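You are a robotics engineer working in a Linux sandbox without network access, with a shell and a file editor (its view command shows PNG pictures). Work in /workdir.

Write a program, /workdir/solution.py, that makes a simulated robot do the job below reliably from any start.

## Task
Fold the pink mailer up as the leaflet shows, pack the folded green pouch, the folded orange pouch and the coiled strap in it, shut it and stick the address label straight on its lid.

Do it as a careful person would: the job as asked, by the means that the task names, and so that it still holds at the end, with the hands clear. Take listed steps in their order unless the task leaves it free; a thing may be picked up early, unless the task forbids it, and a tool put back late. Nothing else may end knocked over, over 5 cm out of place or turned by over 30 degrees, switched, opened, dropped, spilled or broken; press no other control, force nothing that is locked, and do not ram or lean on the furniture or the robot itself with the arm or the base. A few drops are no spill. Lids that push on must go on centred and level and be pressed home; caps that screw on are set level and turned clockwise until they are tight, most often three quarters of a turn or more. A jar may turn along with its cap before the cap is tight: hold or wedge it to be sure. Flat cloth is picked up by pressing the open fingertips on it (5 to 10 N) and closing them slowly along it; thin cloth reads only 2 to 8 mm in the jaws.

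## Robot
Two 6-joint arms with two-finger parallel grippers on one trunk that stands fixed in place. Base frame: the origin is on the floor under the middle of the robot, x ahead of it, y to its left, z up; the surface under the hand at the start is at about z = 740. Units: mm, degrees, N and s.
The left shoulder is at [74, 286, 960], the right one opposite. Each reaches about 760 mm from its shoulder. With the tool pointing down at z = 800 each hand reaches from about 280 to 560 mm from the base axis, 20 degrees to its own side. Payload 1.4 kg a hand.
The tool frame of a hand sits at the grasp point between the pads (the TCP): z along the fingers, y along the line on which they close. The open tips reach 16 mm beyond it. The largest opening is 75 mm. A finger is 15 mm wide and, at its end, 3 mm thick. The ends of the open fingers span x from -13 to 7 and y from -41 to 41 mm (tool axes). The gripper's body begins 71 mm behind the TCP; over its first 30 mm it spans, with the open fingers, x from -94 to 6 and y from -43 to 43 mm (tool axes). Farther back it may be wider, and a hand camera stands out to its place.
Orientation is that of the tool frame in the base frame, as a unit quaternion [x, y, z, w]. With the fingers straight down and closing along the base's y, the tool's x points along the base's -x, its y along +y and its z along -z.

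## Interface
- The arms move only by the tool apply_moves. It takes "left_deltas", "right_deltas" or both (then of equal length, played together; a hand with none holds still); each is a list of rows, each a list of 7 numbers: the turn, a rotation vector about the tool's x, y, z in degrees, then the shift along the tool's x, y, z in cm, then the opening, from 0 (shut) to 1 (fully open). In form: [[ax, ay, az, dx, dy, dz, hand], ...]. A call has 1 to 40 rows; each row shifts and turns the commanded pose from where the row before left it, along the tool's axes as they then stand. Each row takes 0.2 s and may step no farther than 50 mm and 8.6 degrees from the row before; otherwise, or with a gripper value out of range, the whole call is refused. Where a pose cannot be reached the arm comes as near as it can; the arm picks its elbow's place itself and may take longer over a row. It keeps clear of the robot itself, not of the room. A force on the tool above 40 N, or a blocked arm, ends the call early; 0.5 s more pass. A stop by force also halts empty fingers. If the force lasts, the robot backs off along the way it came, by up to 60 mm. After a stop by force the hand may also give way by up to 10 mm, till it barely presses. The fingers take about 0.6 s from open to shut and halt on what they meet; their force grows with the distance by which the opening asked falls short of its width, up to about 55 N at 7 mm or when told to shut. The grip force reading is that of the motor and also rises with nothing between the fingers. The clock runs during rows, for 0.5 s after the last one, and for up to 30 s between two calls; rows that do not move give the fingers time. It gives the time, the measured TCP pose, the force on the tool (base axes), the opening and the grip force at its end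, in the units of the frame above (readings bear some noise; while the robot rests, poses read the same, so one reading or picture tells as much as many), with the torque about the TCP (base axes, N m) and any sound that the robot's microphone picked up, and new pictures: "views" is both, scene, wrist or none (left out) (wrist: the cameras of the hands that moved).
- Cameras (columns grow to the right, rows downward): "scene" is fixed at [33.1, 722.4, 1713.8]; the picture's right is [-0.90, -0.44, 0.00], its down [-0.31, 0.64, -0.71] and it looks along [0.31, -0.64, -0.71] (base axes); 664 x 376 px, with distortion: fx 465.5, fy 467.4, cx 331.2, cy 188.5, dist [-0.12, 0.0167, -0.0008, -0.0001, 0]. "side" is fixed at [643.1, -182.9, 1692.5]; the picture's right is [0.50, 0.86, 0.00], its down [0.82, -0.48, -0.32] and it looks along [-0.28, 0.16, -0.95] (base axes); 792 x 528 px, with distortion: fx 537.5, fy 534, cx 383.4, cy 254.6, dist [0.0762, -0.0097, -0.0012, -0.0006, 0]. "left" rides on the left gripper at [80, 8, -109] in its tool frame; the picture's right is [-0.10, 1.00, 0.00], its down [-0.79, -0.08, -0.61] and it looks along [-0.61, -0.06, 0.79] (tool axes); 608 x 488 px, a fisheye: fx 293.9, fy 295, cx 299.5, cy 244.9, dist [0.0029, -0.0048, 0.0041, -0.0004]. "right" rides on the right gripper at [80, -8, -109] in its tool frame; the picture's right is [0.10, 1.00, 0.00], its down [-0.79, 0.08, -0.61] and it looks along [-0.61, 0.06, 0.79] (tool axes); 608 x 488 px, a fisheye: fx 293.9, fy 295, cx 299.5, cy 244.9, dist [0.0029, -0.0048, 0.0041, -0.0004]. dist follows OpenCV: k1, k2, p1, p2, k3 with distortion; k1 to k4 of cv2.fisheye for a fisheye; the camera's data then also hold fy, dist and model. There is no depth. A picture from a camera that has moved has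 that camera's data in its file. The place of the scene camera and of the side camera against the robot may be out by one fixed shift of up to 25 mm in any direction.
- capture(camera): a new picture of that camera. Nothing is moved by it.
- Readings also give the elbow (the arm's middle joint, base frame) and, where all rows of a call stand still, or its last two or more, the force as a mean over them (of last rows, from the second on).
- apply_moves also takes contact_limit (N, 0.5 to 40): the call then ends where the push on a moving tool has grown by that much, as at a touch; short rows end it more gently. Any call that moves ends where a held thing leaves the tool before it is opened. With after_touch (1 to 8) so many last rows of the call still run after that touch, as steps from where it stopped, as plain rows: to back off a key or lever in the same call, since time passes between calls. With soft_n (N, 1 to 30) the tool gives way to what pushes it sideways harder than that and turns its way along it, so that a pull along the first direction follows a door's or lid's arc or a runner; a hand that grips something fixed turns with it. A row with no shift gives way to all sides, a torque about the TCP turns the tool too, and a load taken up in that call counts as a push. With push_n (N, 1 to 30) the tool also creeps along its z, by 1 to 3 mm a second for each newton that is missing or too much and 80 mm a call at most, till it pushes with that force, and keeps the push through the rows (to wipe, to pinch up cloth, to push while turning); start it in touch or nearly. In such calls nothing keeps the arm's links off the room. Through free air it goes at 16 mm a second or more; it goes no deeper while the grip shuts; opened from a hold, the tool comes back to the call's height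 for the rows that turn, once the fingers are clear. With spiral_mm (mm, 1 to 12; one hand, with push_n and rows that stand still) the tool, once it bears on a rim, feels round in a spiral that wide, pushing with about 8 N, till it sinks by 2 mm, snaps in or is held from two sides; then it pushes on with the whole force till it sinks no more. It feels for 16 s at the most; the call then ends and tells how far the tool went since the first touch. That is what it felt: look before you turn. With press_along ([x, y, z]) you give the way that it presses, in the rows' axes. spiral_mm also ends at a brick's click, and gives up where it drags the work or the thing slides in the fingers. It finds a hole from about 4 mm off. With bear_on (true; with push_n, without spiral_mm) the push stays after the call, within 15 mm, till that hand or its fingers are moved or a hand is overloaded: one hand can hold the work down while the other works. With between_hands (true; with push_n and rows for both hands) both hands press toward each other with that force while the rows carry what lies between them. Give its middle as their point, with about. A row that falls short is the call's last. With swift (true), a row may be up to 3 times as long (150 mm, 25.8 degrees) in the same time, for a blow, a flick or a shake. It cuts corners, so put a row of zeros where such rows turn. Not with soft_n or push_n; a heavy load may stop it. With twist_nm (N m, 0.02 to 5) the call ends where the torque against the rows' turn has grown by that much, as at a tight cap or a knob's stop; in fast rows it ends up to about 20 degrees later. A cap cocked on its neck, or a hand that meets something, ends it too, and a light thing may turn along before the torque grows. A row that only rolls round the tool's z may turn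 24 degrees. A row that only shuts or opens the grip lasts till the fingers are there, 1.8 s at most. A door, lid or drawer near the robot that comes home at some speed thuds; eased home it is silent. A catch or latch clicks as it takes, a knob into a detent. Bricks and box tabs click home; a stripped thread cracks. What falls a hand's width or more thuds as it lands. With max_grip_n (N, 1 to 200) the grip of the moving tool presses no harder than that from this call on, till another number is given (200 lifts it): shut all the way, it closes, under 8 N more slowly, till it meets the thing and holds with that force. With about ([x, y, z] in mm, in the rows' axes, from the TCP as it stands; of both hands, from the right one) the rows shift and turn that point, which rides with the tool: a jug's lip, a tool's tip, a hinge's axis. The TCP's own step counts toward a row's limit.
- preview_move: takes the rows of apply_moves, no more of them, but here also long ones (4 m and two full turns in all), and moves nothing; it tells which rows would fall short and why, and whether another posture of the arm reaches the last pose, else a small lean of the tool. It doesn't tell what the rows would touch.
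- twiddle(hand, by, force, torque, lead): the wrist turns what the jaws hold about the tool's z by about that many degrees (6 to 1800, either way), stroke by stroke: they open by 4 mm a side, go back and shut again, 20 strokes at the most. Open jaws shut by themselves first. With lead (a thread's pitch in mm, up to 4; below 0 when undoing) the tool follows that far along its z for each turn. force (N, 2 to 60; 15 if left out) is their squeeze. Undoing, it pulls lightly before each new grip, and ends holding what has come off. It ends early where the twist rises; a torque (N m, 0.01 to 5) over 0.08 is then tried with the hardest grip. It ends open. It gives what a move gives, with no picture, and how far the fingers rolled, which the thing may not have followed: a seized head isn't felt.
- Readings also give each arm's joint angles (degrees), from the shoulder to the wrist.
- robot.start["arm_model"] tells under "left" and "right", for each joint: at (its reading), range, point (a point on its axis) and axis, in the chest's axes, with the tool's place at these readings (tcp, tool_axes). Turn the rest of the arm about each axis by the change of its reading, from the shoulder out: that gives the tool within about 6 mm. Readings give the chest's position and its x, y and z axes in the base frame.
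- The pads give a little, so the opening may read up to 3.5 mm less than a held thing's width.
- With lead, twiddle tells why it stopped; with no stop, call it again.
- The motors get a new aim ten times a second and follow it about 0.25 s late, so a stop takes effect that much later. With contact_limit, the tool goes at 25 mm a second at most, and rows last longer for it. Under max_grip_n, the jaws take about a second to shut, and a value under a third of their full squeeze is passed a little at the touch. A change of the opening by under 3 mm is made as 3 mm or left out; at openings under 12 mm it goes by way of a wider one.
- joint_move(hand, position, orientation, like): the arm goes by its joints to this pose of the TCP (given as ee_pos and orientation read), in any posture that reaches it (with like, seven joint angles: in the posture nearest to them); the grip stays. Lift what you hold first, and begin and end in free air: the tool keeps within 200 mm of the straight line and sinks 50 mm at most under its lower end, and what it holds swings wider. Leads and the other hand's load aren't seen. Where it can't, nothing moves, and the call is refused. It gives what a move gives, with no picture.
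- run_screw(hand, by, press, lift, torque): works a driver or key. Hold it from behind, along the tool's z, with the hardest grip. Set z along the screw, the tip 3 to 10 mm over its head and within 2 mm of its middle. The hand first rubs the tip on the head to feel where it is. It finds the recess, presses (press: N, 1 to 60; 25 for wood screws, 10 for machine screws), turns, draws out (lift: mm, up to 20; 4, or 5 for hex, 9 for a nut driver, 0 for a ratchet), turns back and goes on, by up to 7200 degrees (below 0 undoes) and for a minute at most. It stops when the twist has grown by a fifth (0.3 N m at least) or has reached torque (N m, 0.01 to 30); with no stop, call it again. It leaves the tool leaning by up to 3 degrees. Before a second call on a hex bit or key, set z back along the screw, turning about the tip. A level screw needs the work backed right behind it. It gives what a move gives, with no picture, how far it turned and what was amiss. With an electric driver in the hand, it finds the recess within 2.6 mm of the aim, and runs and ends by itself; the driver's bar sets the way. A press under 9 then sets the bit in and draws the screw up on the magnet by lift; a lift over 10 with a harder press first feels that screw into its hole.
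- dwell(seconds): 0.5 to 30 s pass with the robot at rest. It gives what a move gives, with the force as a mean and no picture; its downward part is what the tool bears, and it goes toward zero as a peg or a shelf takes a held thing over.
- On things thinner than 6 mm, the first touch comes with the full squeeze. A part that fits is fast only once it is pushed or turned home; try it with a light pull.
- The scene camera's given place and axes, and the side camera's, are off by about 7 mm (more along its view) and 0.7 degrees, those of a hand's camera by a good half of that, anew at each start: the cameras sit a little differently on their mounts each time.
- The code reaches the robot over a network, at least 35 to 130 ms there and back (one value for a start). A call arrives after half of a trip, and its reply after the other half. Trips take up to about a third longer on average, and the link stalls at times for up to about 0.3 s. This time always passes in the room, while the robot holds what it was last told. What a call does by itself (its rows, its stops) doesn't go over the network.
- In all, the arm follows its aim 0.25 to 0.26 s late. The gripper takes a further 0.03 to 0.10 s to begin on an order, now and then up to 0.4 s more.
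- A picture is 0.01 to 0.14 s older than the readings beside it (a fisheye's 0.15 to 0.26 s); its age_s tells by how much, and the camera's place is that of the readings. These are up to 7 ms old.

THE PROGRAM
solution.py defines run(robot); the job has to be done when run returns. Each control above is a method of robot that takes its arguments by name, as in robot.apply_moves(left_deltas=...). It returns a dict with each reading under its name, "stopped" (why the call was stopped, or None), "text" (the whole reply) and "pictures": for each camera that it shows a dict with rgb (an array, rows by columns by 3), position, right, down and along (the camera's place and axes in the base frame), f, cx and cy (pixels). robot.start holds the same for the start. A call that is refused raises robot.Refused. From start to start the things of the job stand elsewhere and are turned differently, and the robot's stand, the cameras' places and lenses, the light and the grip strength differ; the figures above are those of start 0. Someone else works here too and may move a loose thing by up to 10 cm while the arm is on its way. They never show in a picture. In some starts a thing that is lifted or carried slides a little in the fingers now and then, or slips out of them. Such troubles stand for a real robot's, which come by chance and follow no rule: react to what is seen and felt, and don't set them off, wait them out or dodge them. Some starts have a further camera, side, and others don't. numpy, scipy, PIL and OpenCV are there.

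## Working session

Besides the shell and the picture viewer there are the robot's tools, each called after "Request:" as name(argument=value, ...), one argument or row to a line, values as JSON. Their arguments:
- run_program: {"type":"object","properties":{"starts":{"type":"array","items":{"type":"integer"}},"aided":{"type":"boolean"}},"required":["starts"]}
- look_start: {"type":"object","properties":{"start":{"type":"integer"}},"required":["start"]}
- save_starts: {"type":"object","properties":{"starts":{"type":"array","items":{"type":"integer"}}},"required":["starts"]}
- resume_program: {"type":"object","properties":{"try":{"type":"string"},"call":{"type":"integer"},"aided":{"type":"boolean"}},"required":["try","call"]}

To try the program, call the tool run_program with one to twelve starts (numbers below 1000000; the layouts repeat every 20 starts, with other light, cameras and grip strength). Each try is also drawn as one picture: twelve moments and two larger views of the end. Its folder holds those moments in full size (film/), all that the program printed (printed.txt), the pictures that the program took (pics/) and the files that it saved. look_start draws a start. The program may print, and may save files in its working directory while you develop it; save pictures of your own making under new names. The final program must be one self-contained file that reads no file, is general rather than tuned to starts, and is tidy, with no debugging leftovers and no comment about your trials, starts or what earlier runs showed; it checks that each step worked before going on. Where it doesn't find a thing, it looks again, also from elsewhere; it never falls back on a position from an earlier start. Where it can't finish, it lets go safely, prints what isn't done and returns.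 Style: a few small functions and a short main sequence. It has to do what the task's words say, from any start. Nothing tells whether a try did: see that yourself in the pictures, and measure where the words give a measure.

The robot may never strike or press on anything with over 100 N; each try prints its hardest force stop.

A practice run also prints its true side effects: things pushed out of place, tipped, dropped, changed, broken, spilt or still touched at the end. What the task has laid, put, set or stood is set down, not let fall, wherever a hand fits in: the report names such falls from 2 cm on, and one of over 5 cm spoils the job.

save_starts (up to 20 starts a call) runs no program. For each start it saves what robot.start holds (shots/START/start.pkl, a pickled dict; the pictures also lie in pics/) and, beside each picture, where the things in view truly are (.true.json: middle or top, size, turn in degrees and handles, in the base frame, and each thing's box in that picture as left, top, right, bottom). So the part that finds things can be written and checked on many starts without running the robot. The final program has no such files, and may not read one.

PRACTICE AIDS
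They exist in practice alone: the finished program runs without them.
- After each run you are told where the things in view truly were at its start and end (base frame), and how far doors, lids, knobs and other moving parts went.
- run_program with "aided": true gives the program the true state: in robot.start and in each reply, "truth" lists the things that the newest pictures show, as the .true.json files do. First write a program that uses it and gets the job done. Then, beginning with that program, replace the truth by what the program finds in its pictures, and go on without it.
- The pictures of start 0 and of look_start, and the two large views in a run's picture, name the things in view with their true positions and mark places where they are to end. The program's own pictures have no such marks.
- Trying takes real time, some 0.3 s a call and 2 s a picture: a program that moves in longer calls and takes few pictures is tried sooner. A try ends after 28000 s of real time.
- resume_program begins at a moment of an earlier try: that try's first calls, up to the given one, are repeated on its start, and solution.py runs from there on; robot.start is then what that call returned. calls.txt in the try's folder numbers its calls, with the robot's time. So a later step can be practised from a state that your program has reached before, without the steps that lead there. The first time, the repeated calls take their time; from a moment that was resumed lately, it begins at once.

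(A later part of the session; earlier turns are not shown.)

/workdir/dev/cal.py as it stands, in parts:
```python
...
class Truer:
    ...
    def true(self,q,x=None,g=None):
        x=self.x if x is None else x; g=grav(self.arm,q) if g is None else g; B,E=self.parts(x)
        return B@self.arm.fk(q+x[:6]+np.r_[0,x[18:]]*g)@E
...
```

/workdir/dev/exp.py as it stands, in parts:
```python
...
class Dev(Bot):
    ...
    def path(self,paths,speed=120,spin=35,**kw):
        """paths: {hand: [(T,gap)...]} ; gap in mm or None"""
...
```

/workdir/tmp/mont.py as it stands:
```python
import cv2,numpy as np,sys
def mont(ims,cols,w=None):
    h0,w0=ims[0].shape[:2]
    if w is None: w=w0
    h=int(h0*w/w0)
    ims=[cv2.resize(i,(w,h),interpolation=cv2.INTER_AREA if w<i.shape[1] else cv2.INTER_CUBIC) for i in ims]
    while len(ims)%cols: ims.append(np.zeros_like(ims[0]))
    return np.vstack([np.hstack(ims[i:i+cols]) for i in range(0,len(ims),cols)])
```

```bash
cd /workdir; cat dev/lib.py; cat dev/exp.py; cat dev/steps.py; cat solution.py
```

```text
import numpy as np, cv2, pickle, os
from scipy.spatial.transform import Rotation as Rot
np.set_printoptions(precision=1, suppress=True, linewidth=200)
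HANDS = ('left', 'right')
def unit(v):
    v = np.asarray(v, float); return v/np.linalg.norm(v)
def rot(axis, deg):
    x, y, z = unit(axis); a = np.radians(deg)
    K = np.array([[0,-z,y],[z,0,-x],[-y,x,0]])
    return np.eye(3)+np.sin(a)*K+(1-np.cos(a))*K@K
def pose(R=None, p=(0,0,0)):
    T = np.eye(4); T[:3,3] = p
    if R is not None: T[:3,:3] = R
    return T
def inv(T): return pose(T[:3,:3].T, -T[:3,:3].T@T[:3,3])
def tf(T, P): return np.asarray(P, float)@T[:3,:3].T+T[:3,3]
def turn_about(point, axis, deg):
    R = rot(axis, deg); return pose(R, np.asarray(point)-R@point)
def rotvec(R): return np.degrees(Rot.from_matrix(R).as_rotvec())
def expm(x): return pose(Rot.from_rotvec(np.radians(x[3:6])).as_matrix(), x[:3])
def blend(A, B, s):
    return pose(A[:3,:3]@Rot.from_rotvec(np.radians(rotvec(A[:3,:3].T@B[:3,:3]))*s).as_matrix(), A[:3,3]*(1-s)+B[:3,3]*s)
DOWN = np.diag([-1.,1,-1])
X, Y, Z = np.eye(3)
J = [0,1,3,4,5,6]
class Arm:
    def __init__(self, start, hand):
        m = start['arm_model'][hand]
        C = pose(np.array(start['chest axes']).T, start['chest position'])
        self.at = np.array(m['at'])[J]; self.range = np.array(m['range'])[J]
        self.point = tf(C, np.array(m['point'])[J]); self.axis = np.array([unit(C[:3,:3]@m['axis'][j]) for j in J])
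        self.tool = read_pose(start, hand); self.base = np.eye(4)
    def fk(self, q, jac=False):
        T = self.base; P=[]; A=[]
        for p, a, d in zip(self.point, self.axis, np.asarray(q)-self.at):
            P.append(tf(T,p)); A.append(T[:3,:3]@a)
            T = T@turn_about(p, a, d)
        T = T@self.tool
        if not jac: return T
        P=np.array(P);A=np.array(A)
        return T, np.vstack([np.cross(A, T[:3,3]-P).T*np.pi/180, A.T]), P, A
    def ik(self, T, q=None):
        if q is None:
            d = T[:3,3]-120*T[:3,2]-self.point[0]
            q = np.array([np.degrees(np.arctan2(d[1],d[0]))*self.axis[0][2], 30, 90, 50, 90, 0.])
        q = np.array(q, float); W = np.array([1,1,1,3,3,3.])
        for _ in range(60):
            F, Jm, _, _ = self.fk(q, True)
            e = np.r_[T[:3,3]-F[:3,3], rotvec(T[:3,:3]@F[:3,:3].T)]*W
            if np.abs(e).max() < 0.05: break
            A = Jm*W[:,None]
            dq = np.linalg.solve(A.T@A+0.05*np.eye(6), A.T@e)
            q = q+dq*min(1, 20/np.abs(dq).max())
        margin = np.minimum(q-self.range[:,0], self.range[:,1]-q).min()
        return q, (margin if np.abs(e).max() < 1 else -99)
def read_pose(r, h): return pose(Rot.from_quat(r[h+'_orientation']).as_matrix(), r[h+'_ee_pos'])
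def cam_pose(c):
    R = np.array([c['right'], c['down'], c['along']], float).T
    u,_,v = np.linalg.svd(R)
    return pose(u@v, c['position'])
def project(c, P):
    """camera-frame points -> pixels"""
    x, y, z = np.moveaxis(np.asarray(P, float), -1, 0); k = c['dist']
    if c.get('model') == 'fisheye':
        r = np.hypot(x,y)+1e-9; t = np.arctan2(r,z); t2=t*t
        s = t*(1+t2*(k[0]+t2*(k[1]+t2*(k[2]+t2*k[3]))))/r
        u, v = x*s, y*s
    else:
        a, b = x/z, y/z; r2 = np.minimum(a*a+b*b, 2)
        s = 1+r2*(k[0]+r2*(k[1]+r2*k[4]))
        u = a*s+2*k[2]*a*b+k[3]*(r2+2*a*a); v = b*s+k[2]*(r2+2*b*b)+2*k[3]*a*b
    return np.stack([c['f']*u+c['cx'], c['fy']*v+c['cy']], -1)
def rays(c, px):
    K = np.array([[c['f'],0,c['cx']],[0,c['fy'],c['cy']],[0,0,1.]]); px=np.asarray(px,float); sh=px.shape[:-1]; px=px.reshape(-1,2)
    if c.get('model') == 'fisheye':
        m = (px-[c['cx'],c['cy']])/[c['f'],c['fy']]; s = np.linalg.norm(m,axis=1)+1e-9; t=s.copy(); k=c['dist']
        for _ in range(6):
            t2=t*t; t = s/(1+t2*(k[0]+t2*(k[1]+t2*(k[2]+t2*k[3]))))
        d = np.c_[m/s[:,None]*np.sin(t)[:,None], np.cos(t)]
    else:
        d = np.c_[cv2.undistortPoints(px[:,None], K, np.array(c['dist'],float))[:,0], np.ones(len(px))]
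        d /= np.linalg.norm(d,axis=1)[:,None]
    return d.reshape(*sh,3)
class Bot:
    def __init__(self, robot):
        self.robot = robot; self.last = robot.start; self.log=[]
        s0 = robot.start if 'arm_model' in robot.start else pickle.load(open('/workdir/shots/0/start.pkl','rb'))
        self.arm = {h: Arm(s0, h) for h in HANDS}
        self.cmd = {h: read_pose(robot.start, h) for h in HANDS}
        self.grip = {h: min(1,robot.start[h+'_finger_gap']/75) for h in HANDS}
        self.n=0
    def q(self, h): return np.array(self.last[h+'_joint angles'])[J]
    def at(self, h): return read_pose(self.last, h)
    def rows(self, paths, grips=None, step=25, turn=7, **kw):
        """paths: {hand: [T...]} of equal length"""
        n = max(len(p) for p in paths.values()); seq = {h: [] for h in paths}; prev = {h: self.cmd[h] for h in paths}
        for i in range(n):
            nxt = {h: p[min(i,len(p)-1)] for h,p in paths.items()}
            m = int(max(1, *[np.ceil(max(np.linalg.norm(nxt[h][:3,3]-prev[h][:3,3])/step, np.linalg.norm(rotvec(prev[h][:3,:3].T@nxt[h][:3,:3]))/turn)-1e-6) for h in paths]))
            for h in paths: seq[h] += [blend(prev[h], nxt[h], (k+1)/m) for k in range(m)]
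            prev = nxt
        for h,g in (grips or {}).items(): self.grip[h] = g
        N = len(next(iter(seq.values())))
        for i in range(0, N, 40):
            args = {}
            for h in seq:
                out = []
                for T in seq[h][i:i+40]:
                    D = inv(self.cmd[h])@T; self.cmd[h] = T
                    out.append([float(x) for x in (*rotvec(D[:3,:3]), *(D[:3,3]/10), self.grip[h])])
                args[h+'_deltas'] = out
            r = self.last = self.robot.apply_moves(**args, **kw); self.n+=1
            short = 'out of reach' in r['text']
            extra = [l for l in r['text'].split('\n') if not l.startswith(('time_s','left_','right_','chest','left joints allow','right joints allow'))]
            if extra: print('  ..', extra)
            if r['stopped'] or short:
                print('  !!', r['stopped'])
                for h in seq: self.cmd[h] = self.at(h)
                break
        return r
    def go(self, h, T, grip=None, **kw):
        return self.rows({h: T if isinstance(T, list) else [T]}, None if grip is None else {h: grip}, **kw)
    def say(self, h, tag=''):
        A=self.at(h); C=self.cmd[h]
        print(f"[{self.n}] {tag} {h} at {A[:3,3]} err {A[:3,3]-C[:3,3]} {rotvec(A[:3,:3]@C[:3,:3].T)} F {np.array(self.last[h+'_ft_force'])} gap {self.last[h+'_finger_gap']} t {self.last['time_s']}")
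    def snap(self, cam, tag=''):
        r = self.robot.capture(camera=cam); self.n+=1
        rec = dict(r['pictures'][cam]); rec.update(cam=cam, tag=tag, n=self.n, read={k:v for k,v in self.last.items() if k not in ('pictures','text','truth','arm_model')}, truth=r.get('truth'))
        pickle.dump(rec, open(f'snap_{self.n:04d}_{cam}.pkl','wb'))
        return rec
def truth(r): return {t['name'].replace('pink mailer ',''): t for t in r['truth']}
def mailer_frame(r):
    m = truth(r)['pink mailer']; return pose(rot(Z, m['yaw']), [*m['centre'][:2], 740])
from cal import *
import sys, glob, re
TIP=np.array([0.,0,16])
def aim(zdir,xhint):
    z=unit(zdir); x=unit(np.asarray(xhint,float)-z*np.dot(xhint,z)); return np.c_[x,np.cross(z,x),z]
def lean(toward,deg):
    return unit(toward)*np.sin(np.radians(deg))-Z*np.cos(np.radians(deg))
SHORT={'left ':'L','right ':'R','front ':'f','back ':'b','outer wall':'out','inner wall':'inn','wall top':'top','lid wing':'wing','tuck flap':'tuck'}
class Dev(Bot):
    def __init__(self,robot,resume=None):
        self.sn=int(re.search(r'start(\d+)',os.getcwd()).group(1)); sys.stdout=open('log.txt','w',buffering=1)
        super().__init__(robot)
        s0=pickle.load(open(f'/workdir/shots/{self.sn}/start.pkl','rb')); self.arm={h:Arm(s0,h) for h in HANDS}
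        self.states={}
        if resume:
            self.states={k:v for k,v in pickle.load(open(f'/workdir/runs/{resume[0]}/states.pkl','rb')).items() if k<=resume[1]}
            self.cmd,self.grip,self.goal,self.M,self.last=copy.deepcopy(self.states[resume[1]]); self.n=resume[1]
        else: self.M=mailer_frame(robot.start)
        f=f'/workdir/dev/cal_{self.sn}.pkl'
        if not os.path.exists(f): pickle.dump(self.calib(),open(f,'wb'))
        self.tr=pickle.load(open(f,'rb'))
        if not resume: self.goal={h:self.real(h) for h in HANDS}
    def calib(self):
        rng=np.random.default_rng(1); out={}
        park={'left':pose(DOWN,[300,380,960]),'right':pose(DOWN,[300,-380,960])}; self.rows({h:[park[h]] for h in HANDS})
        for h,sg in (('left',-1),('right',1)):
            cs=[]
            while len(cs)<10:
                p=tf(self.M,[sg*rng.uniform(-30,120),rng.uniform(-30,130),rng.uniform(60,160)]); az=np.degrees(np.arctan2(p[1]+sg*300,p[0]-60))
                T=pose(rot(Z,az)@rot(Y,rng.uniform(-40,8))@rot(X,rng.uniform(-30,30))@rot(Z,rng.uniform(-80,80))@DOWN,p)
                if p[0]<290 or min(self.arm[h].ik(blend(self.cmd[h],T,s))[1] for s in (.25,.5,.75,1))<6: continue
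                self.go(h,T); self.go(h,T); cs.append(self.snap(h))
            self.go(h,park[h]); out[h]=calibrate(self.arm[h],cs,self.M); print(out[h].info)
        return out
    def save(self):
        if hasattr(self,'goal'):
            self.states[self.n]=copy.deepcopy((self.cmd,self.grip,self.goal,self.M,{k:v for k,v in self.last.items() if k not in('pictures','text')})); pickle.dump(self.states,open('states.pkl','wb'))
    def real(self,h): return self.tr[h].true(self.arm[h].ik(self.at(h),self.q(h))[0])
    def tool(self,R,p,tip=TIP): return self.M@pose(R,np.asarray(p,float)-R@np.asarray(tip,float))
    def move(self,paths,grips=None,step=25,turn=7,**kw):
        paths={h:(p if isinstance(p,list) else [p]) for h,p in paths.items()}; n=max(len(p) for p in paths.values())
        out={h:[] for h in paths}; q={h:self.q(h) for h in paths}; worst={h:99 for h in paths}
        for i in range(n):
            nxt={h:p[min(i,len(p)-1)] for h,p in paths.items()}
            m=int(max(1,*[np.ceil(max(np.linalg.norm(nxt[h][:3,3]-self.goal[h][:3,3])/step,np.linalg.norm(rotvec(self.goal[h][:3,:3].T@nxt[h][:3,:3]))/turn)-1e-6) for h in paths]))
            for h in paths:
                for k in range(m):
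                    C,q[h],mg=self.tr[h].command(blend(self.goal[h],nxt[h],(k+1)/m),q[h]); out[h].append(C)
                    if mg<worst[h]: worst[h]=mg; wq=q[h]
                self.goal[h]=nxt[h]
        for h in paths:
            if worst[h]<2: print('  ?? margin',h,worst[h],wq)
            if worst[h]<-5: raise SystemExit
        r=self.rows(out,grips,step=48,turn=8.4,**kw)
        if r['stopped'] or 'out of reach' in r['text']:
            for h in paths: self.goal[h]=self.real(h)
        self.save(); return r
    def tell(self,h,tag='',tip=TIP):
        A=inv(self.M)@self.real(h); G=inv(self.M)@self.goal[h]
        print(f"[{self.n}] {tag} {h[0]} tip {tf(A,tip)} err {tf(A,tip)-tf(G,tip)} F {self.M[:3,:3].T@self.last[h+'_ft_force']} gap {self.last[h+'_finger_gap']}")
    def look(self,tag='',cams=('side',),follow=False,only=None):
        T={}
        for c in cams: rec=self.snap(c,tag); T.update(truth(rec))
        m=T.get('pink mailer')
        def nm(k):
            for a,b_ in SHORT.items(): k=k.replace(a,b_)
            return k
        Mn=mailer_frame(rec) if m else self.M; D=inv(self.M)@Mn
        print(f"[{self.n}] {tag} t={self.last['time_s']} moved {D[:2,3]} {rotvec(D[:3,:3])[2]:.0f} z {m and m['centre'][2]} tilt {m and m['tilt']} |",' '.join(f"{nm(k)}={t['now']:.0f}" for k,t in sorted(T.items()) if 'now' in t and (abs(t['now'])>.5 if only is None else nm(k) in only)))
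        if follow: self.M=Mn
        self.save(); return T
    def wait(self,s): self.last=self.robot.dwell(seconds=s); self.n+=1; self.save()

    def path(self,paths,speed=120,spin=35,**kw):
        """paths: {hand: [(T,gap)...]} ; gap in mm or None"""
        paths={h:(p if isinstance(p,list) else [p]) for h,p in paths.items()}; n=max(map(len,paths.values()))
        seq={h:[] for h in paths}; gap={h:self.grip[h]*75 for h in paths}; q={h:self.q(h) for h in paths}; worst={h:(99,0) for h in paths}
        for i in range(n):
            nxt={h:p[min(i,len(p)-1)] for h,p in paths.items()}
            m=int(max(1,*[np.ceil(max(np.linalg.norm(nxt[h][0][:3,3]-self.goal[h][:3,3])*5/speed,np.linalg.norm(rotvec(self.goal[h][:3,:3].T@nxt[h][0][:3,:3]))*5/spin)-1e-6) for h in paths]))
            for h,(T,g) in nxt.items():
                g=gap[h] if g is None else g
                for k in range(1,m+1):
                    C,q[h],mg=self.tr[h].command(blend(self.goal[h],T,k/m),q[h]); seq[h].append((C,gap[h]+(g-gap[h])*k/m))
                    if mg<worst[h][0]: worst[h]=(mg,q[h],i)
                self.goal[h]=T; gap[h]=g
        for h in paths:
            if worst[h][0]<2: print('  ?? margin',h,*worst[h])
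            if worst[h][0]<-5 and getattr(self,"strict",True): raise SystemExit
        for i in range(0,len(seq[h]),40):
            args={}
            for h in seq:
                rows=args[h+'_deltas']=[]
                for C,g in seq[h][i:i+40]:
                    D=inv(self.cmd[h])@C; self.cmd[h]=C; self.grip[h]=float(np.clip(g/75,0,1))
                    rows.append([float(x) for x in (*rotvec(D[:3,:3]),*(D[:3,3]/10),self.grip[h])])
            r=self.last=self.robot.apply_moves(**args,**kw); self.n+=1
            extra=[l[:200] for l in r['text'].split('\n') if l and not l.startswith(('time_s','left_','right_','chest','left joints allow','right joints allow'))]
            if extra: print('  ..',self.n,extra)
            if r['stopped'] or 'out of reach' in r['text']:
                print('  !!',r['stopped'])
                for h in seq: self.cmd[h]=self.at(h); self.goal[h]=self.real(h)
                break
        self.save(); return r
    def W(self,s,p,z,x=(0,-1,0),gap=0,pad=None,M=None,depth=0):
        """way point: fingertip at p in the mailer frame, mirrored for s=-1"""
        m=np.array([s,1,1.]); R=aim(m*z,m*x); tip=np.array([0,0,16.-depth])
        if pad is not None: tip[1]=gap/2*np.sign(R[:,1]@(m*pad))
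        return (self.M if M is None else M)@pose(R,m*p-R@tip),gap
    def back(self,h,d,gap=None): return self.goal[h]@pose(None,[0,0,-d]),gap
    def up(self,h,d,gap=None): return pose(None,[0,0,d])@self.goal[h],gap
HAND={1:'right',-1:'left'}
def L(u,v=0): return unit([np.tan(np.radians(u)),np.tan(np.radians(v)),-1])
def polar(a): return np.array([np.cos(np.radians(a)),np.sin(np.radians(a))])
from exp import *
def inner(b,s,a,gap,r=38,v=0,M=None):
    u,z=np.array([156.8,1.4])+6.8*polar(a/2)+r*polar(a); c,n=polar(a)
    return b.W(s,[u,v,z],[-c,0,-n],gap=gap,M=M)
def press(b,h,H,depth=-16):
    b.path({h:[H(90),H(25)]}); b.path({h:[H(depth)]},40); b.tell(h,'press')
def curl(b,s,v=0):
    h=HAND[s]; O=lambda u,z,ln=15: b.W(s,[u,v,z],L(-ln),gap=36,pad=X)
    b.path({h:[O(240,90),O(238,12)]}); b.path({h:[O(235,-2),O(197,-2)]},20); b.path({h:[O(195,20),O(188,46),O(175,46,35)]},12); b.wait(2); b.look('curl')
    b.path({h:[O(190,46,35),O(235,30,35)]},60)
def handle(b,s,v=0):
    h=HAND[s]; O=lambda u,z,ln=45,gap=30: b.W(s,[u,v,z],L(-ln),gap=gap,pad=X)
    b.path({h:[O(240,30),O(235,5)]}); b.path({h:[O(200,5),O(192,18),inner(b,s,40,12,v=v)]},40)
    b.path({h:[inner(b,s,40,0,v=v)]*2}); b.tell(h,'pinch')
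def wing(b,a,u=112,r=122,hinge=56.6,ln=55):
    v,z=np.array([hinge,1.4])+r*polar(a); return b.W(1,[u,v,z],L(-ln))
def frame(x,y,yaw): return pose(rot(Z,yaw),[x,y,740])
def cage(b,G):
    C=lambda s,u,v,z,M: b.W(s,[u,v,z],L(-10,5),M=M)
    both=lambda *w:{HAND[s]:[C(s,*x) for x in w] for s in(1,-1)}
    M=b.M
    b.path(both((155,73,80,M),(155,73,15,M)))
    D=[blend(M,G,t) for t in np.linspace(0,1,6)]
    b.path(both((155,73,-4,M),(141,62,-4,M),*[(141,60,-4,m) for m in D],(141,54,-4,G)),50)
    b.path(both((152,70,-2,G),(155,73,60,G)),80); b.M=G; b.look('moved',follow=True)
def D(ln,az): return np.array([-np.sin(np.radians(ln))*np.cos(np.radians(az)),np.sin(np.radians(ln))*np.sin(np.radians(az)),-np.cos(np.radians(ln))])
def plate(b,a,u,r,ln=60,az=15,off=0,s=1):
    v,z=np.array([56.6,1.4])+r*polar(a)+off*polar(a-90); return b.W(s,[u,v,z],D(ln,az))
def tuck(b,a,gap,u=55,r=197,beta=20,M=None,dz=0):
    rad=np.r_[0,polar(a)]; c,s=polar(beta)
    return b.W(1,np.array([u,56.6,1.4+dz])+r*rad,-X*c-rad*s,x=-rad,gap=gap,M=M)
def front(b,a,u,r,ln,az,off=0,s=-1):
    v,z=np.array([56.6,1.4])+r*polar(a)+off*polar(a-90); return b.W(s,[u,-v,z],D(ln,az))
import sys; sys.path.insert(0,'/workdir/dev')
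from steps import *
def run(robot):
    b=Dev(robot,('027_start1',69))
    T=lambda v,z:b.W(1,[0,v,z],L(-20,30),x=(1,0,0))
    b.path({'right':[b.up('right',60),b.W(1,[170,-20,200],L(-25,10),x=(1,-1,0)),T(20,205),T(45,205)]})
    b.path({'left':[b.W(-1,[220,60,150],D(45,0)),b.W(-1,[180,-100,60],D(55,15)),b.W(-1,[165,-108,10],D(60,15))]})
    b.path({'right':[T(135,190)]},50); b.look('tipped',('side','left'))
    b.path({'left':[front(b,6,65,42,60,25)]},80); b.tell('left')
    b.path({'right':[T(60,205)]},60); b.look('free',('side','left'))
    H=lambda z:b.W(1,[15,20,z],L(-32,8),x=(1,0,0))
    press(b,'right',H,-32); b.look('held',('side','left'))
    for a0,a in((6,45),(45,90),(90,130),(130,165)):
        b.path({'left':[front(b,x,65-x/12,45+x/15,60-x/12,25,min(x/20,3)) for x in np.arange(a0,a+1,5)]},50); b.tell('left'); b.look(f'a{a}',('left','side'))
```

```bash
cd /workdir; cat dev/cal.py dev/flat.py dev/dry.py; cat tmp/show.py tmp/log.sh; ls tmp; python -c "
import json
t=json.load(open('shots/1/pics/000_side.true.json')) if __import__('os').path.exists('shots/1/pics/000_side.true.json') else None
print(t)
"; ls shots/1 shots/1/*
```

```text
from flat import *
import copy
from scipy.optimize import least_squares
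def edge_fit(c, img, C, P, T, radii, free=6, floor=0.05):
    """P points, T tangents (bright side on the left in the picture is decided by sign), C camera pose"""
def finger_edges(gap=75):
    E=[]
    for s in (-1,1):
        g=gap/2
        for a,b,inside in (((7,g+2.8,15),(7,g+6.6,-7),(7,g,0)),((7,g+.6,16),(7,g+2.2,16),(7,g+1,0)),((6,g,16),(-5,g,16),(7,g+3,0))):
            for t in np.linspace(0,1,8): E.append([np.array(a)*(1-t)+np.array(b)*t,np.subtract(b,a),inside]); E[-1]=np.array(E[-1])*[1,s,1]
    return np.array(E)
def find_fingers(cs):
    """camera pose in the true tool frame"""
    c=cs[0]; h=c['cam']
    K=np.mean([inv(read_pose(k['read'],h))@cam_pose(k) for k in cs],0); K=pose(Rot.from_matrix(K[:3,:3]).as_matrix(),K[:3,3])
    m=np.mean([magenta(k['rgb'])[0] for k in cs],0); E=finger_edges()
    def geom(d):
        Ki=inv(pose(None,d)@K); px=project(c,tf(Ki,E[:,0])); t=project(c,tf(Ki,E[:,0]+.01*E[:,1]))-px
        n=np.c_[t[:,1],-t[:,0]]; n/=np.linalg.norm(n,axis=1)[:,None]
        n*=-np.sign(((project(c,tf(Ki,E[:,2]))-px)*n).sum(1))[:,None]
        return px,n
    def score(d,w):
        px,n=geom(d); v=grab(m,np.stack([px+w*n,px-w*n],1)); return np.mean(v[:,0]-v[:,1])
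    g=np.arange(-12,12.1,2); best=max(([x,y,z] for x in g for y in g for z in g[::2]),key=lambda d:score(np.array(d),1.5))
    d=np.array(best,float)
    for _ in range(6):
        px,n=geom(d); pl=grab(m,px[:,None]+np.arange(-2.5,2.51,.5)[None,:,None]*n[:,None])
        lo=pl[:,:2].mean(1);hi=pl[:,-2:].mean(1); r=-(np.clip((pl-lo[:,None])/(hi-lo+1e-6)[:,None],0,1).sum(1)-5.5)*.5
        Jm=np.stack([((geom(d+e*.01)[0]-px)*n).sum(1)/.01 for e in np.eye(3)],1)
        d=d+np.linalg.lstsq(Jm,r,rcond=None)[0]
    return K,d,np.std(r)
def hand_mask(c,K,gap=75):
    im=np.zeros(c['rgb'].shape[:2],np.uint8); g=gap/2
    hulls=[[(x,s*y,z) for x,y,z in ((7,g,16),(7,g+3,16),(-7,g,16),(7,g+7,-9),(7,g+28,-50),(7,g+28,-75),(-94,g,-50),(-94,g+28,-50),(7,g,-75),(-94,g,-75))] for s in(-1,1)]
    hulls.append([(x,y,z) for x in(7,-94) for y in(-50,50) for z in(-62,-140)])
    for H in hulls:
        H=np.array(H,float); pts=(H[:,None,None]+np.linspace(0,1,5)[:,None]*(H[None,:,None]-H[:,None,None])).reshape(-1,3)
        cv2.fillConvexPoly(im,cv2.convexHull(project(c,tf(inv(K),pts)).astype(np.int32)),1)
    y,x=np.indices(im.shape); im[np.hypot(x-c['cx'],y-c['cy'])>315]=1
    return cv2.dilate(im,np.ones((9,9)))
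def grav(arm,q):
    T,Jm,P,A=arm.fk(q,True)
    coms=np.array([(P[1]+P[2])/2,(P[2]+P[3])/2,(P[3]+P[4])/2,P[5],tf(T,[-40,0,-100])]); m=np.array([1.3,1.0,.4,.35,.7])
    return np.array([0]+[A[j]@np.cross(((coms[j-1:]-P[j])*m[j-1:,None]).sum(0)/1000,[0,0,-9.81]) for j in range(1,6)])
SIG=np.array([2]*6+[3]*3+[.5]*3+[3]*3+[1]*3+[.1,.1,.5,.5,.5]); MEAN=np.r_[np.zeros(18),.05,0,.6,.5,0]
class Truer:
    def __init__(self,arm): self.arm=arm; self.x=MEAN.copy(); self.K=None; self.views=[]
    def parts(self,x): return pose(None,[350,0,740])@expm(x[12:18])@pose(None,[-350,0,-740]), expm(x[6:12])
    def true(self,q,x=None,g=None):
        x=self.x if x is None else x; g=grav(self.arm,q) if g is None else g; B,E=self.parts(x)
        return B@self.arm.fk(q+x[:6]+np.r_[0,x[18:]]*g)@E
    def command(self,T,q=None):
        B,E=self.parts(self.x); qt,m=self.arm.ik(inv(B)@T@inv(E),q)
        q=qt-self.x[:6]-np.r_[0,self.x[18:]]*grav(self.arm,qt-self.x[:6])
        m=min(np.minimum(q-self.arm.range[:,0],self.arm.range[:,1]-q).min(),99 if m>-99 else m)
        return self.arm.fk(q),q,m
    def solve(self):
        G=[grav(self.arm,q) for q,T in self.views]
        def err(x):
            return np.array([np.r_[E[:3,3],rotvec(E[:3,:3])] for E in (inv(T)@self.true(q,x,g) for (q,T),g in zip(self.views,G))])
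        self.x=least_squares(lambda x:np.r_[(err(x)/[1,1,1,.25,.25,.25]).ravel(),(x-MEAN)/SIG],self.x,max_nfev=6).x
        return err(self.x)
BL=model(half)
def calibrate(arm,cs,M):
    t=Truer(arm); K,d,s=find_fingers(cs); t.K=pose(None,d)@K; mask=hand_mask(cs[0],t.K)
    for c in cs:
        h=c['cam']; T0=read_pose(c['read'],h); q=arm.ik(T0,np.array(c['read'][h+'_joint angles'])[J])[0]
        C,i=fit(c,inv(M)@cam_pose(c),*BL,mask=mask)
        if (i['ok']&(np.abs(i['r'])<1.5)).sum()>80: t.views.append((q,M@C@inv(t.K)))
    e=t.solve(); t.info=f'fingers {d} {s:.2f} views {len(t.views)} rms {np.sqrt((e**2).mean(0))} x {t.x}'
    return t
from lib import *
from scipy import ndimage
TH=2.7
half=[(0,-106.5),(7,-109.5),(10,-116.6),(93.5,-116.6),(93.5,-115),(120,-113),(144,-99.5),(144,-63.5),(140,-59.5),(96,-59.5),(96,-57.6),(156.3,-57.6),(156.3,-53),(222,-50.3),(222,50.3),(156.3,53),(156.3,57.6),(96,57.6),(96,59.5),(140,59.5),(144,63.5),(144,99.5),(120,113),(93.5,115),(93.5,117.3),(85,117.3),(85,121),(97.5,123.5),(109,131),(120,142.5),(135.7,165),(135.7,202),(85,220),(85,226.7),(80,226.7),(80,260),(78,269),(74,275.5),(68,279.5),(60,281),(0,281)]
def sample(poly,step=5):
    poly=np.array(poly,float); P=[];N=[]
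    for a,b in zip(poly,np.roll(poly,-1,0)):
        L=np.linalg.norm(b-a)
        if L<4: continue
        n=max(1,int(L/step))
        for s in (np.arange(n)+.5)/n: P.append(a+(b-a)*s); N.append([(b-a)[1]/L,-(b-a)[0]/L])
    return np.array(P),np.array(N)
def model(half):
    out=half+[(-u,v) for u,v in half[::-1]]
    P,N=sample(out)
    keep=~((np.abs(np.abs(P[:,1])-59)<2)&(np.abs(P[:,0])<144))&~((np.abs(P[:,1]-118)<5)&(np.abs(P[:,0])<100))
    P,N=P[keep],N[keep]
    return np.c_[P,np.full(len(P),TH)],np.c_[N,np.zeros(len(N))]
def magenta(rgb):
    f=cv2.GaussianBlur(rgb.astype(np.float32),(0,0),0.8)
    return (f[...,0]+f[...,2]-2*f[...,1]), f.sum(2)/3
def grab(img,px): return cv2.remap(img,px[...,0].astype(np.float32),px[...,1].astype(np.float32),cv2.INTER_LINEAR,borderValue=np.nan if img.ndim==2 else 0)
def fit(c,C,P,N,radii=(36,28,20,14,8,5,4,4),mask=None):
    """C: camera pose in the mailer frame"""
    m,I=magenta(c['rgb']); q=np.clip(m/(I+15),0.03,0.25)
    for rad in radii:
        Pc=tf(inv(C),P); px=project(c,Pc); t=project(c,tf(inv(C),P+np.cross(Z,N)*.5))-px
        n=np.c_[t[:,1],-t[:,0]]; n/=np.linalg.norm(n,axis=1)[:,None]
        n*=np.sign(((project(c,tf(inv(C),P+N*.5))-px)*n).sum(1))[:,None]
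        s=np.arange(-rad-3,rad+3.01,.5); pts=px[:,None]+s[None,:,None]*n[:,None]
        prof=grab(q,pts); g=prof[:,:-6]-prof[:,6:]; g=ndimage.gaussian_filter1d(np.nan_to_num(g),1,axis=1); ss=s[3:-3]
        k=np.argmax(g*(1-.5*(ss/(rad+2))**2),1); st=g[np.arange(len(k)),k]
        d=ss[k]
        # subpixel: half level of the linear magenta
        pl=grab(m,px[:,None]+(d[:,None]+np.arange(-3,3.01,.5))[...,None]*n[:,None])
        hi=pl[:,:2].mean(1);lo=pl[:,-2:].mean(1)
        d=d+(np.clip((pl-lo[:,None])/(hi-lo+1e-6)[:,None],0,1).sum(1)-6.5)*.5
        o=px+(d+4)[:,None]*n
        col=grab(c['rgb'].astype(np.float32),o[:,None])[:,0]
        ok=(st>0.09)&np.isfinite(d)&(Pc[:,2]>0)
        if mask is not None: ok&=grab(mask.astype(np.float32),(px+np.nan_to_num(d)[:,None]*n)[:,None])[:,0]<.01
        d=np.nan_to_num(d)
        Jm=np.stack([((project(c,tf(inv(C@expm(e*.01)),P))-px)*n).sum(1)/.01 for e in np.eye(6)],1)
        x=np.zeros(6)
        for _ in range(8):
            r=d-Jm@x; w=ok/(1+(r/(max(rad/6,.6)))**2)**2
            H=(Jm*w[:,None]).T@Jm+np.diag([.01]*3+[.1]*3)
            x=np.linalg.solve(H,(Jm*w[:,None]).T@d)
        C=C@expm(x)
    scale=((project(c,tf(inv(C),P+N*.5))-project(c,tf(inv(C),P)))*n).sum(1)*2
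    return C,dict(r=r,ok=ok,w=w,H=H,px=px,scale=scale)
# offline IK/clearance check of solution.py: python dev/dry.py [start]
import sys,os; sys.path.insert(0,'/workdir/dev'); sys.path.insert(0,'/workdir')
from exp import *
import exp
from scipy.spatial import cKDTree
def body(arm,q,gap):
    """spheres (x,y,z,r) of hand and forearm"""
    T,_,P,A=arm.fk(q,True); g=gap/2; S=[]
    for s in(-1,1):
        S+=[(0,s*(g+2),12,5),(-10,s*(g+4),-8,12),(-20,s*(g+9),-30,18),(-55,s*(g+12),-45,18),(-10,s*(g+12),-50,18)]
        S+=[(x,s*25,-75,22) for x in(-12,-44,-76)]
    S+=[(-44,0,-110,32),(-44,0,-140,32),(0,0,-125,10),(30,0,-120,10),(60,0,-118,10),(85,0,-115,20)]
    S=np.array(S,float); S[:,:3]=tf(T,S[:,:3]); o=tf(T,[-44,0,-166])
    R=[(*(o+d*A[4]),32) for d in(-40,0,45)]+[(*(P[3]+(P[2]-P[3])*t),36) for t in np.linspace(0,1,7)]
    return np.vstack([S,R])
class Fake:
    class Refused(Exception): pass
    def __init__(s,start): s.start=start; s.b=None
    def reply(s):
        r=dict(s.b.last); r.update(text='',stopped=None)
        for h in HANDS:
            C=s.b.cmd[h]; q=s.b.arm[h].ik(C,s.b.q(h))[0] if h not in s.q else s.q[h]
            r[h+'_ee_pos']=C[:3,3]; r[h+'_orientation']=Rot.from_matrix(C[:3,:3]).as_quat(); r[h+'_joint angles']=np.insert(q,2,0); r[h+'_finger_gap']=s.b.grip[h]*75
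        return r
    def apply_moves(s,**k):
        b=s.b; rows={h:k.get(h+'_deltas') for h in HANDS}; T={h:b.cmd[h] for h in HANDS}; seq={h:[] for h in HANDS}
        n=max(len(r) for r in rows.values() if r)
        for h in HANDS:
            for r in (rows[h] or [[0]*6+[b.grip[h]]]*n)[::-1]:
                seq[h].insert(0,(T[h],r[6]*75)); T[h]=T[h]@inv(pose(Rot.from_rotvec(np.radians(r[:3])).as_matrix(),np.array(r[3:6])*10))
        s.q={h:b.q(h) for h in HANDS}; worst={}
        for i in range(n):
            B={}
            for h in HANDS:
                s.q[h],m=b.arm[h].ik(seq[h][i][0],s.q[h]); B[h]=body(b.arm[h],s.q[h],seq[h][i][1]); S=B[h]
                d=np.hypot(np.maximum(S[:,0]-110,0),np.maximum(np.abs(S[:,2]-890)-30,0))-S[:,3]
                for key,v in((h+' ik',m),(h+' bar',d.min()),(h+' table',(S[10:,2]-S[10:,3]).min()-740+12 if 0 else 99)): worst[key]=min(worst.get(key,(999,0)),(round(v),i))
            a,c=B.values(); d=(np.linalg.norm(a[:,None,:3]-c[None,:,:3],axis=2)-a[:,None,3]-c[None,:,3]).min(); worst['arms']=min(worst.get('arms',(999,0)),(round(d),i))
        bad={k:v for k,v in worst.items() if v[0]<(5 if 'ik' in k else 25)}
        if bad: print('   DRY',b.n+1,'rows',n,bad,file=sys.stderr)
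        return s.reply()
    def dwell(s,seconds): return s.reply()
sn=int(sys.argv[1]) if len(sys.argv)>1 else 1
os.makedirs(f'/workdir/tmp/dry_start{sn}',exist_ok=True); os.chdir(f'/workdir/tmp/dry_start{sn}')
st=pickle.load(open(f'/workdir/shots/{sn}/start.pkl','rb'))
import json
if 'truth' not in st:
    d=json.load(open(sorted(glob.glob(f'/workdir/shots/{sn}/pics/*side.true.json'))[0])); st['truth']=d if isinstance(d,list) else d.get('things',d)
f=Fake(st); f.q={}
init=Dev.__init__
def __init__(self,robot,resume=None):
    init(self,robot,resume); sys.stdout=sys.__stdout__; f.b=self
Dev.__init__=__init__; Dev.tell=lambda *a,**k:None; Dev.save=lambda s:None; Dev.strict=False
def look(self,tag='',cams=('side',),*a,**k): self.n+=len(cams); return {}
Dev.look=look
import solution; solution.run(f); print('dry done',f.b.n)
import sys,glob,pickle; sys.path.insert(0,'/workdir/dev'); sys.path.insert(0,'/workdir/tmp')
from lib import *
from mont import mont
# show.py run cam [numbers|a-b] -> tmp/o.png ; fixed cameras are cropped round the mailer
run=sorted(glob.glob('/workdir/runs/*'+sys.argv[1]+'*'))[-1] if sys.argv[1]!='last' else sorted(glob.glob('/workdir/runs/*'))[-1]
cams=sys.argv[2].split(','); sel=sys.argv[3] if len(sys.argv)>3 else '0-9999'; cols=int(sys.argv[4]) if len(sys.argv)>4 else 4; W=int(sys.argv[5]) if len(sys.argv)>5 else 400
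R=float(sys.argv[6]) if len(sys.argv)>6 else 240
want=set()
for p in sel.split(','):
    a=p.split('-'); want|=set(range(int(a[0]),int(a[-1])+1))
ims=[]
for f in sorted(glob.glob(run+'/snap_*.pkl')):
    c=pickle.load(open(f,'rb'))
    if c['n'] not in want or (c['cam'] not in cams and cams!=['all']): continue
    im=c['rgb'][...,::-1].copy()
    if c['cam'] in('side','scene'):
        ctr=np.array(c['centre'] if 'centre' in c else truth(c)['pink mailer']['centre'])+[20,0,30]; Pc=tf(inv(cam_pose(c)),ctr); p=project(c,Pc); r=R*c['f']/Pc[2]
        A=np.float32([[W/2/r,0,W/2-p[0]*W/2/r],[0,W/2/r,W*.4-p[1]*W/2/r]]); im=cv2.warpAffine(im,A,(W,int(W*.8)),flags=cv2.INTER_CUBIC)
    else: im=cv2.resize(im,(W,int(W*.8)),interpolation=cv2.INTER_AREA if W<600 else cv2.INTER_CUBIC)
    cv2.putText(im,f"{c['n']} {c['tag']}",(4,16),0,.5,(0,255,255),1,cv2.LINE_AA); ims.append(im)
cv2.imwrite('/workdir/tmp/o.png',mont(ims,min(cols,len(ims)))); print(run,len(ims))
cat $(ls -d /workdir/runs/* | tail -1)/log.txt | sed 's/ moved/ mv/; s/ z 74[012].0 tilt 0//; s/  */ /g; s/\[ /[/g'
cal.pkl
cam.py
dry_start1
lay.py
leaf.png
log.sh
m_scene.png
m_side.png
mont.py
o.png
ortho.png
show.py
t1.py
t2.py
t3.py
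t4.py
t5.py
t6.py
t7.py
zoom.py
{'time_s': 0.0, 'things': [{'name': 'pink mailer', 'centre': [390.0, 30.0, 741.0], 'size': [191.0, 113.0, 3.0], 'yaw': -79.0, 'tilt': 0, 'foot_top_z': [740.0, 743.0], 'box': [382, 239, 458, 340]}, {'name': 'folded green pouch', 'centre': [590.0, -368.0, 749.0], 'size': [96.0, 46.0, 18.0], 'yaw': -75.0, 'tilt': 0, 'foot_top_z': [740.0, 758.0], 'box': [298, 85, 331, 133]}, {'name': 'pink mailer inside', 'top': [394.0, 31.0, 743.0], 'size': [147.0, 86.0], 'yaw': -79.0}, {'name': 'folded orange pouch', 'centre': [447.0, -394.0, 749.0], 'size': [96.0, 46.0, 18.0], 'yaw': 95.0, 'tilt': 0, 'foot_top_z': [740.0, 758.0], 'box': [367, 70, 394, 117]}, {'name': 'coiled strap', 'centre': [584.0, -140.0, 749.0], 'size': [41.0, 39.0, 18.0], 'yaw': -96.0, 'tilt': 0, 'foot_top_z': [740.0, 758.0], 'box': [312, 205, 333, 226]}, {'name': 'address label', 'centre': [617.0, 230.0, 815.0], 'size': [60.0, 80.0, 0.0], 'yaw': -74.0, 'tilt': 0, 'foot_top_z': [815.0, 816.0], 'box': [287, 377, 337, 422]}, {'name': 'pink mailer left inner wall', 'centre': [353.0, 220.0, 741.0], 'handles': [[349.0, 242.0, 741.0]], 'moves': 'turns', 'axis': [0.98, 0.19, 0.0], 'pivot': [359.0, 191.0, 741.0], 'now': 0.0, 'shut_open': [90.0, 0.0], 'box': [415, 359, 471, 400]}, {'name': 'pink mailer left wall top', 'centre': [359.0, 188.0, 741.0], 'moves': 'turns', 'axis': [0.98, 0.19, 0.0], 'pivot': [360.0, 184.0, 741.0], 'now': 0.0, 'shut_open': [90.0, 0.0], 'box': [414, 356, 465, 372]}, {'name': 'pink mailer left outer wall', 'centre': [366.0, 154.0, 741.0], 'moves': 'turns', 'axis': [0.98, 0.19, 0.0], 'pivot': [372.0, 124.0, 741.0], 'now': -0.0, 'shut_open': [90.0, 0.0], 'box': [405, 327, 466, 370]}, {'name': 'pink mailer left front ear', 'centre': [283.0, 129.0, 741.0], 'handles': [[284.0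, 149.0, 741.0]], 'moves': 'turns', 'axis': [0.98, 0.19, 0.0], 'pivot': [286.0, 104.0, 741.0], 'now': -0.0, 'shut_open': [90.0, 0.0], 'box': [459, 318, 488, 349]}, {'name': 'pink mailer left back ear', 'centre': [452.0, 162.0, 741.0], 'handles': [[444.0, 180.0, 741.0]], 'moves': 'turns', 'axis': [0.98, 0.19, 0.0], 'pivot': [458.0, 137.0, 741.0], 'now': 0.0, 'shut_open': [90.0, 0.0], 'box': [378, 339, 409, 368]}, {'name': 'pink mailer left lid wing', 'centre': [539.0, 168.0, 741.0], 'handles': [[547.0, 191.0, 741.0]], 'moves': 'turns', 'axis': [0.98, 0.19, 0.0], 'pivot': [541.0, 145.0, 741.0], 'now': 0.0, 'shut_open': [90.0, 0.0], 'box': [327, 342, 375, 377]}]}
shots/1/start.pkl

shots/1:
pics
start.pkl

shots/1/pics:
000_left.json
000_left.png
000_left.true.json
000_right.json
000_right.png
000_right.true.json
000_scene.json
000_scene.png
000_scene.true.json
000_side.json
000_side.png
000_side.true.json
```

View /workdir/start0/pics/000_side.png

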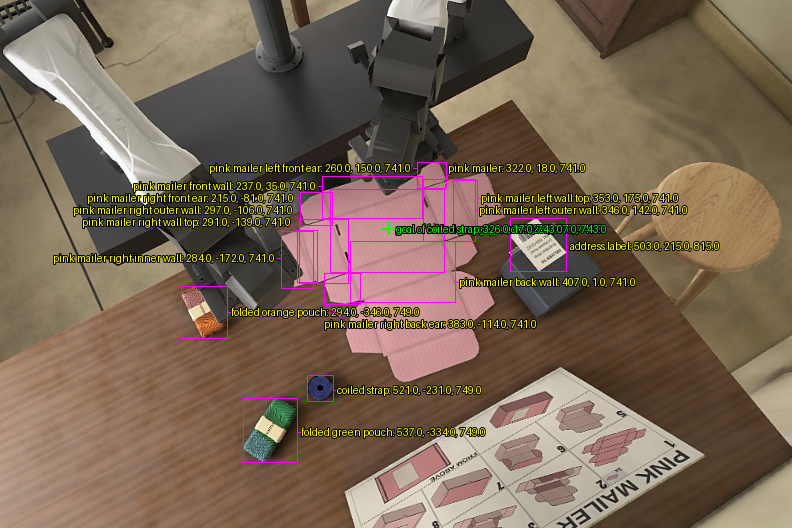

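View /workdir/tmp/leaf.png

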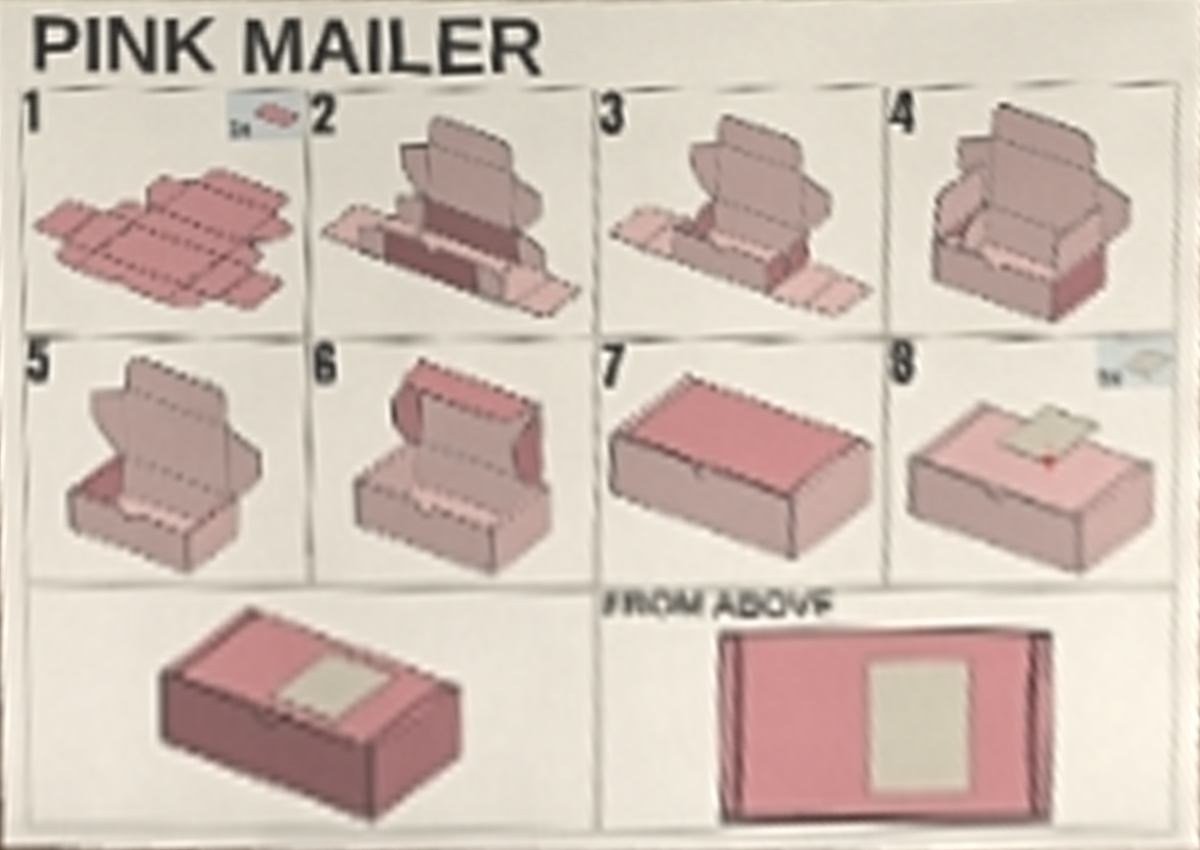

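```bash
cd /workdir; python tmp/show.py 029 side 0-9999 4 400; sh tmp/log.sh | cut -c1-220
```

```text
/workdir/runs/029_start1 7
 .. 71 ["left hand out of reach, approached as far as the arm can: row 11 (row 11: the arm would meet the robot's body; short by 12.0 mm and 1.0 degrees)"]
 !! None
[74] tipped t=102.4 mv [-0. 1.] 0 z 750.0 tilt 8 | bwall=68 Lbear=-1 lid=10 Rwing=1
 .. 75 ["left hand out of reach, approached as far as the arm can: row 1 (row 1: the arm would meet the robot's body; short by 15.0 mm and 1.0 degrees)"]
 !! None
[75] l tip [-185.4 -93.1 65.3] err [0. 0. 0.] F [-0.7 0.4 -0.4] gap 0.0
[78] free t=105.4 mv [0. 0.] 0 | bwall=68 Lbear=-1 lid=10 Rwing=1
[80] press r tip [-2.5 35.5 2.9] err [-17.5 15.5 34.9] F [5.6 -4.1 16.5] gap 0.0
[82] held t=110.2 mv [-15.3 14.7] 0 | bwall=69 lid=10 Rbear=-1 Rfear=1
 .. 83 ["left hand out of reach, approached as far as the arm can: row 1 (row 1: the arm would meet the robot's body; short by 9.0 mm and 1.0 degrees)"]
 !! None
[83] l tip [-185.4 -93.2 64.9] err [0. 0. 0.] F [0.4 1.2 -0.7] gap 0.0
[85] a45 t=111.2 mv [-15.3 14.7] 0 | bwall=69 lid=10 Rbear=-1 Rfear=1
 .. 86 ["left hand out of reach, approached as far as the arm can: row 1 (row 1: the arm would meet the robot's body; short by 10.0 mm and 1.0 degrees)"]
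 !! None
[86] l tip [-185.4 -93.3 64.9] err [0. 0. 0.] F [0.5 -0.2 -0.2] gap 0.0
[88] a90 t=112.2 mv [-15.3 14.7] 0 | bwall=69 lid=10 Rbear=-1 Rfear=1
 .. 89 ["left hand out of reach, approached as far as the arm can: row 1 (row 1: the arm would meet the robot's body; short by 10.0 mm and 1.0 degrees)"]
 !! None
[89] l tip [-185.4 -93.3 64.9] err [0. 0. 0.] F [-0.8 0.7 0.2] gap 0.0
[91] a130 t=113.2 mv [-15.3 14.7] 0 | bwall=69 lid=10 Rbear=-1 Rfear=1
 .. 92 ["left hand out of reach, approached as far as the arm can: row 1 (row 1: the arm would meet the robot's body; short by 9.0 mm and 1.0 degrees)"]
 !! None
[92] l tip [-185. -92.8 65.2] err [0. 0. 0.] F [-2. 2.2 -0.2] gap 0.0
[94] a165 t=114.2 mv [-15.3 14.7] 0 | bwall=69 lid=10 Rbear=-1 Rfear=1
```

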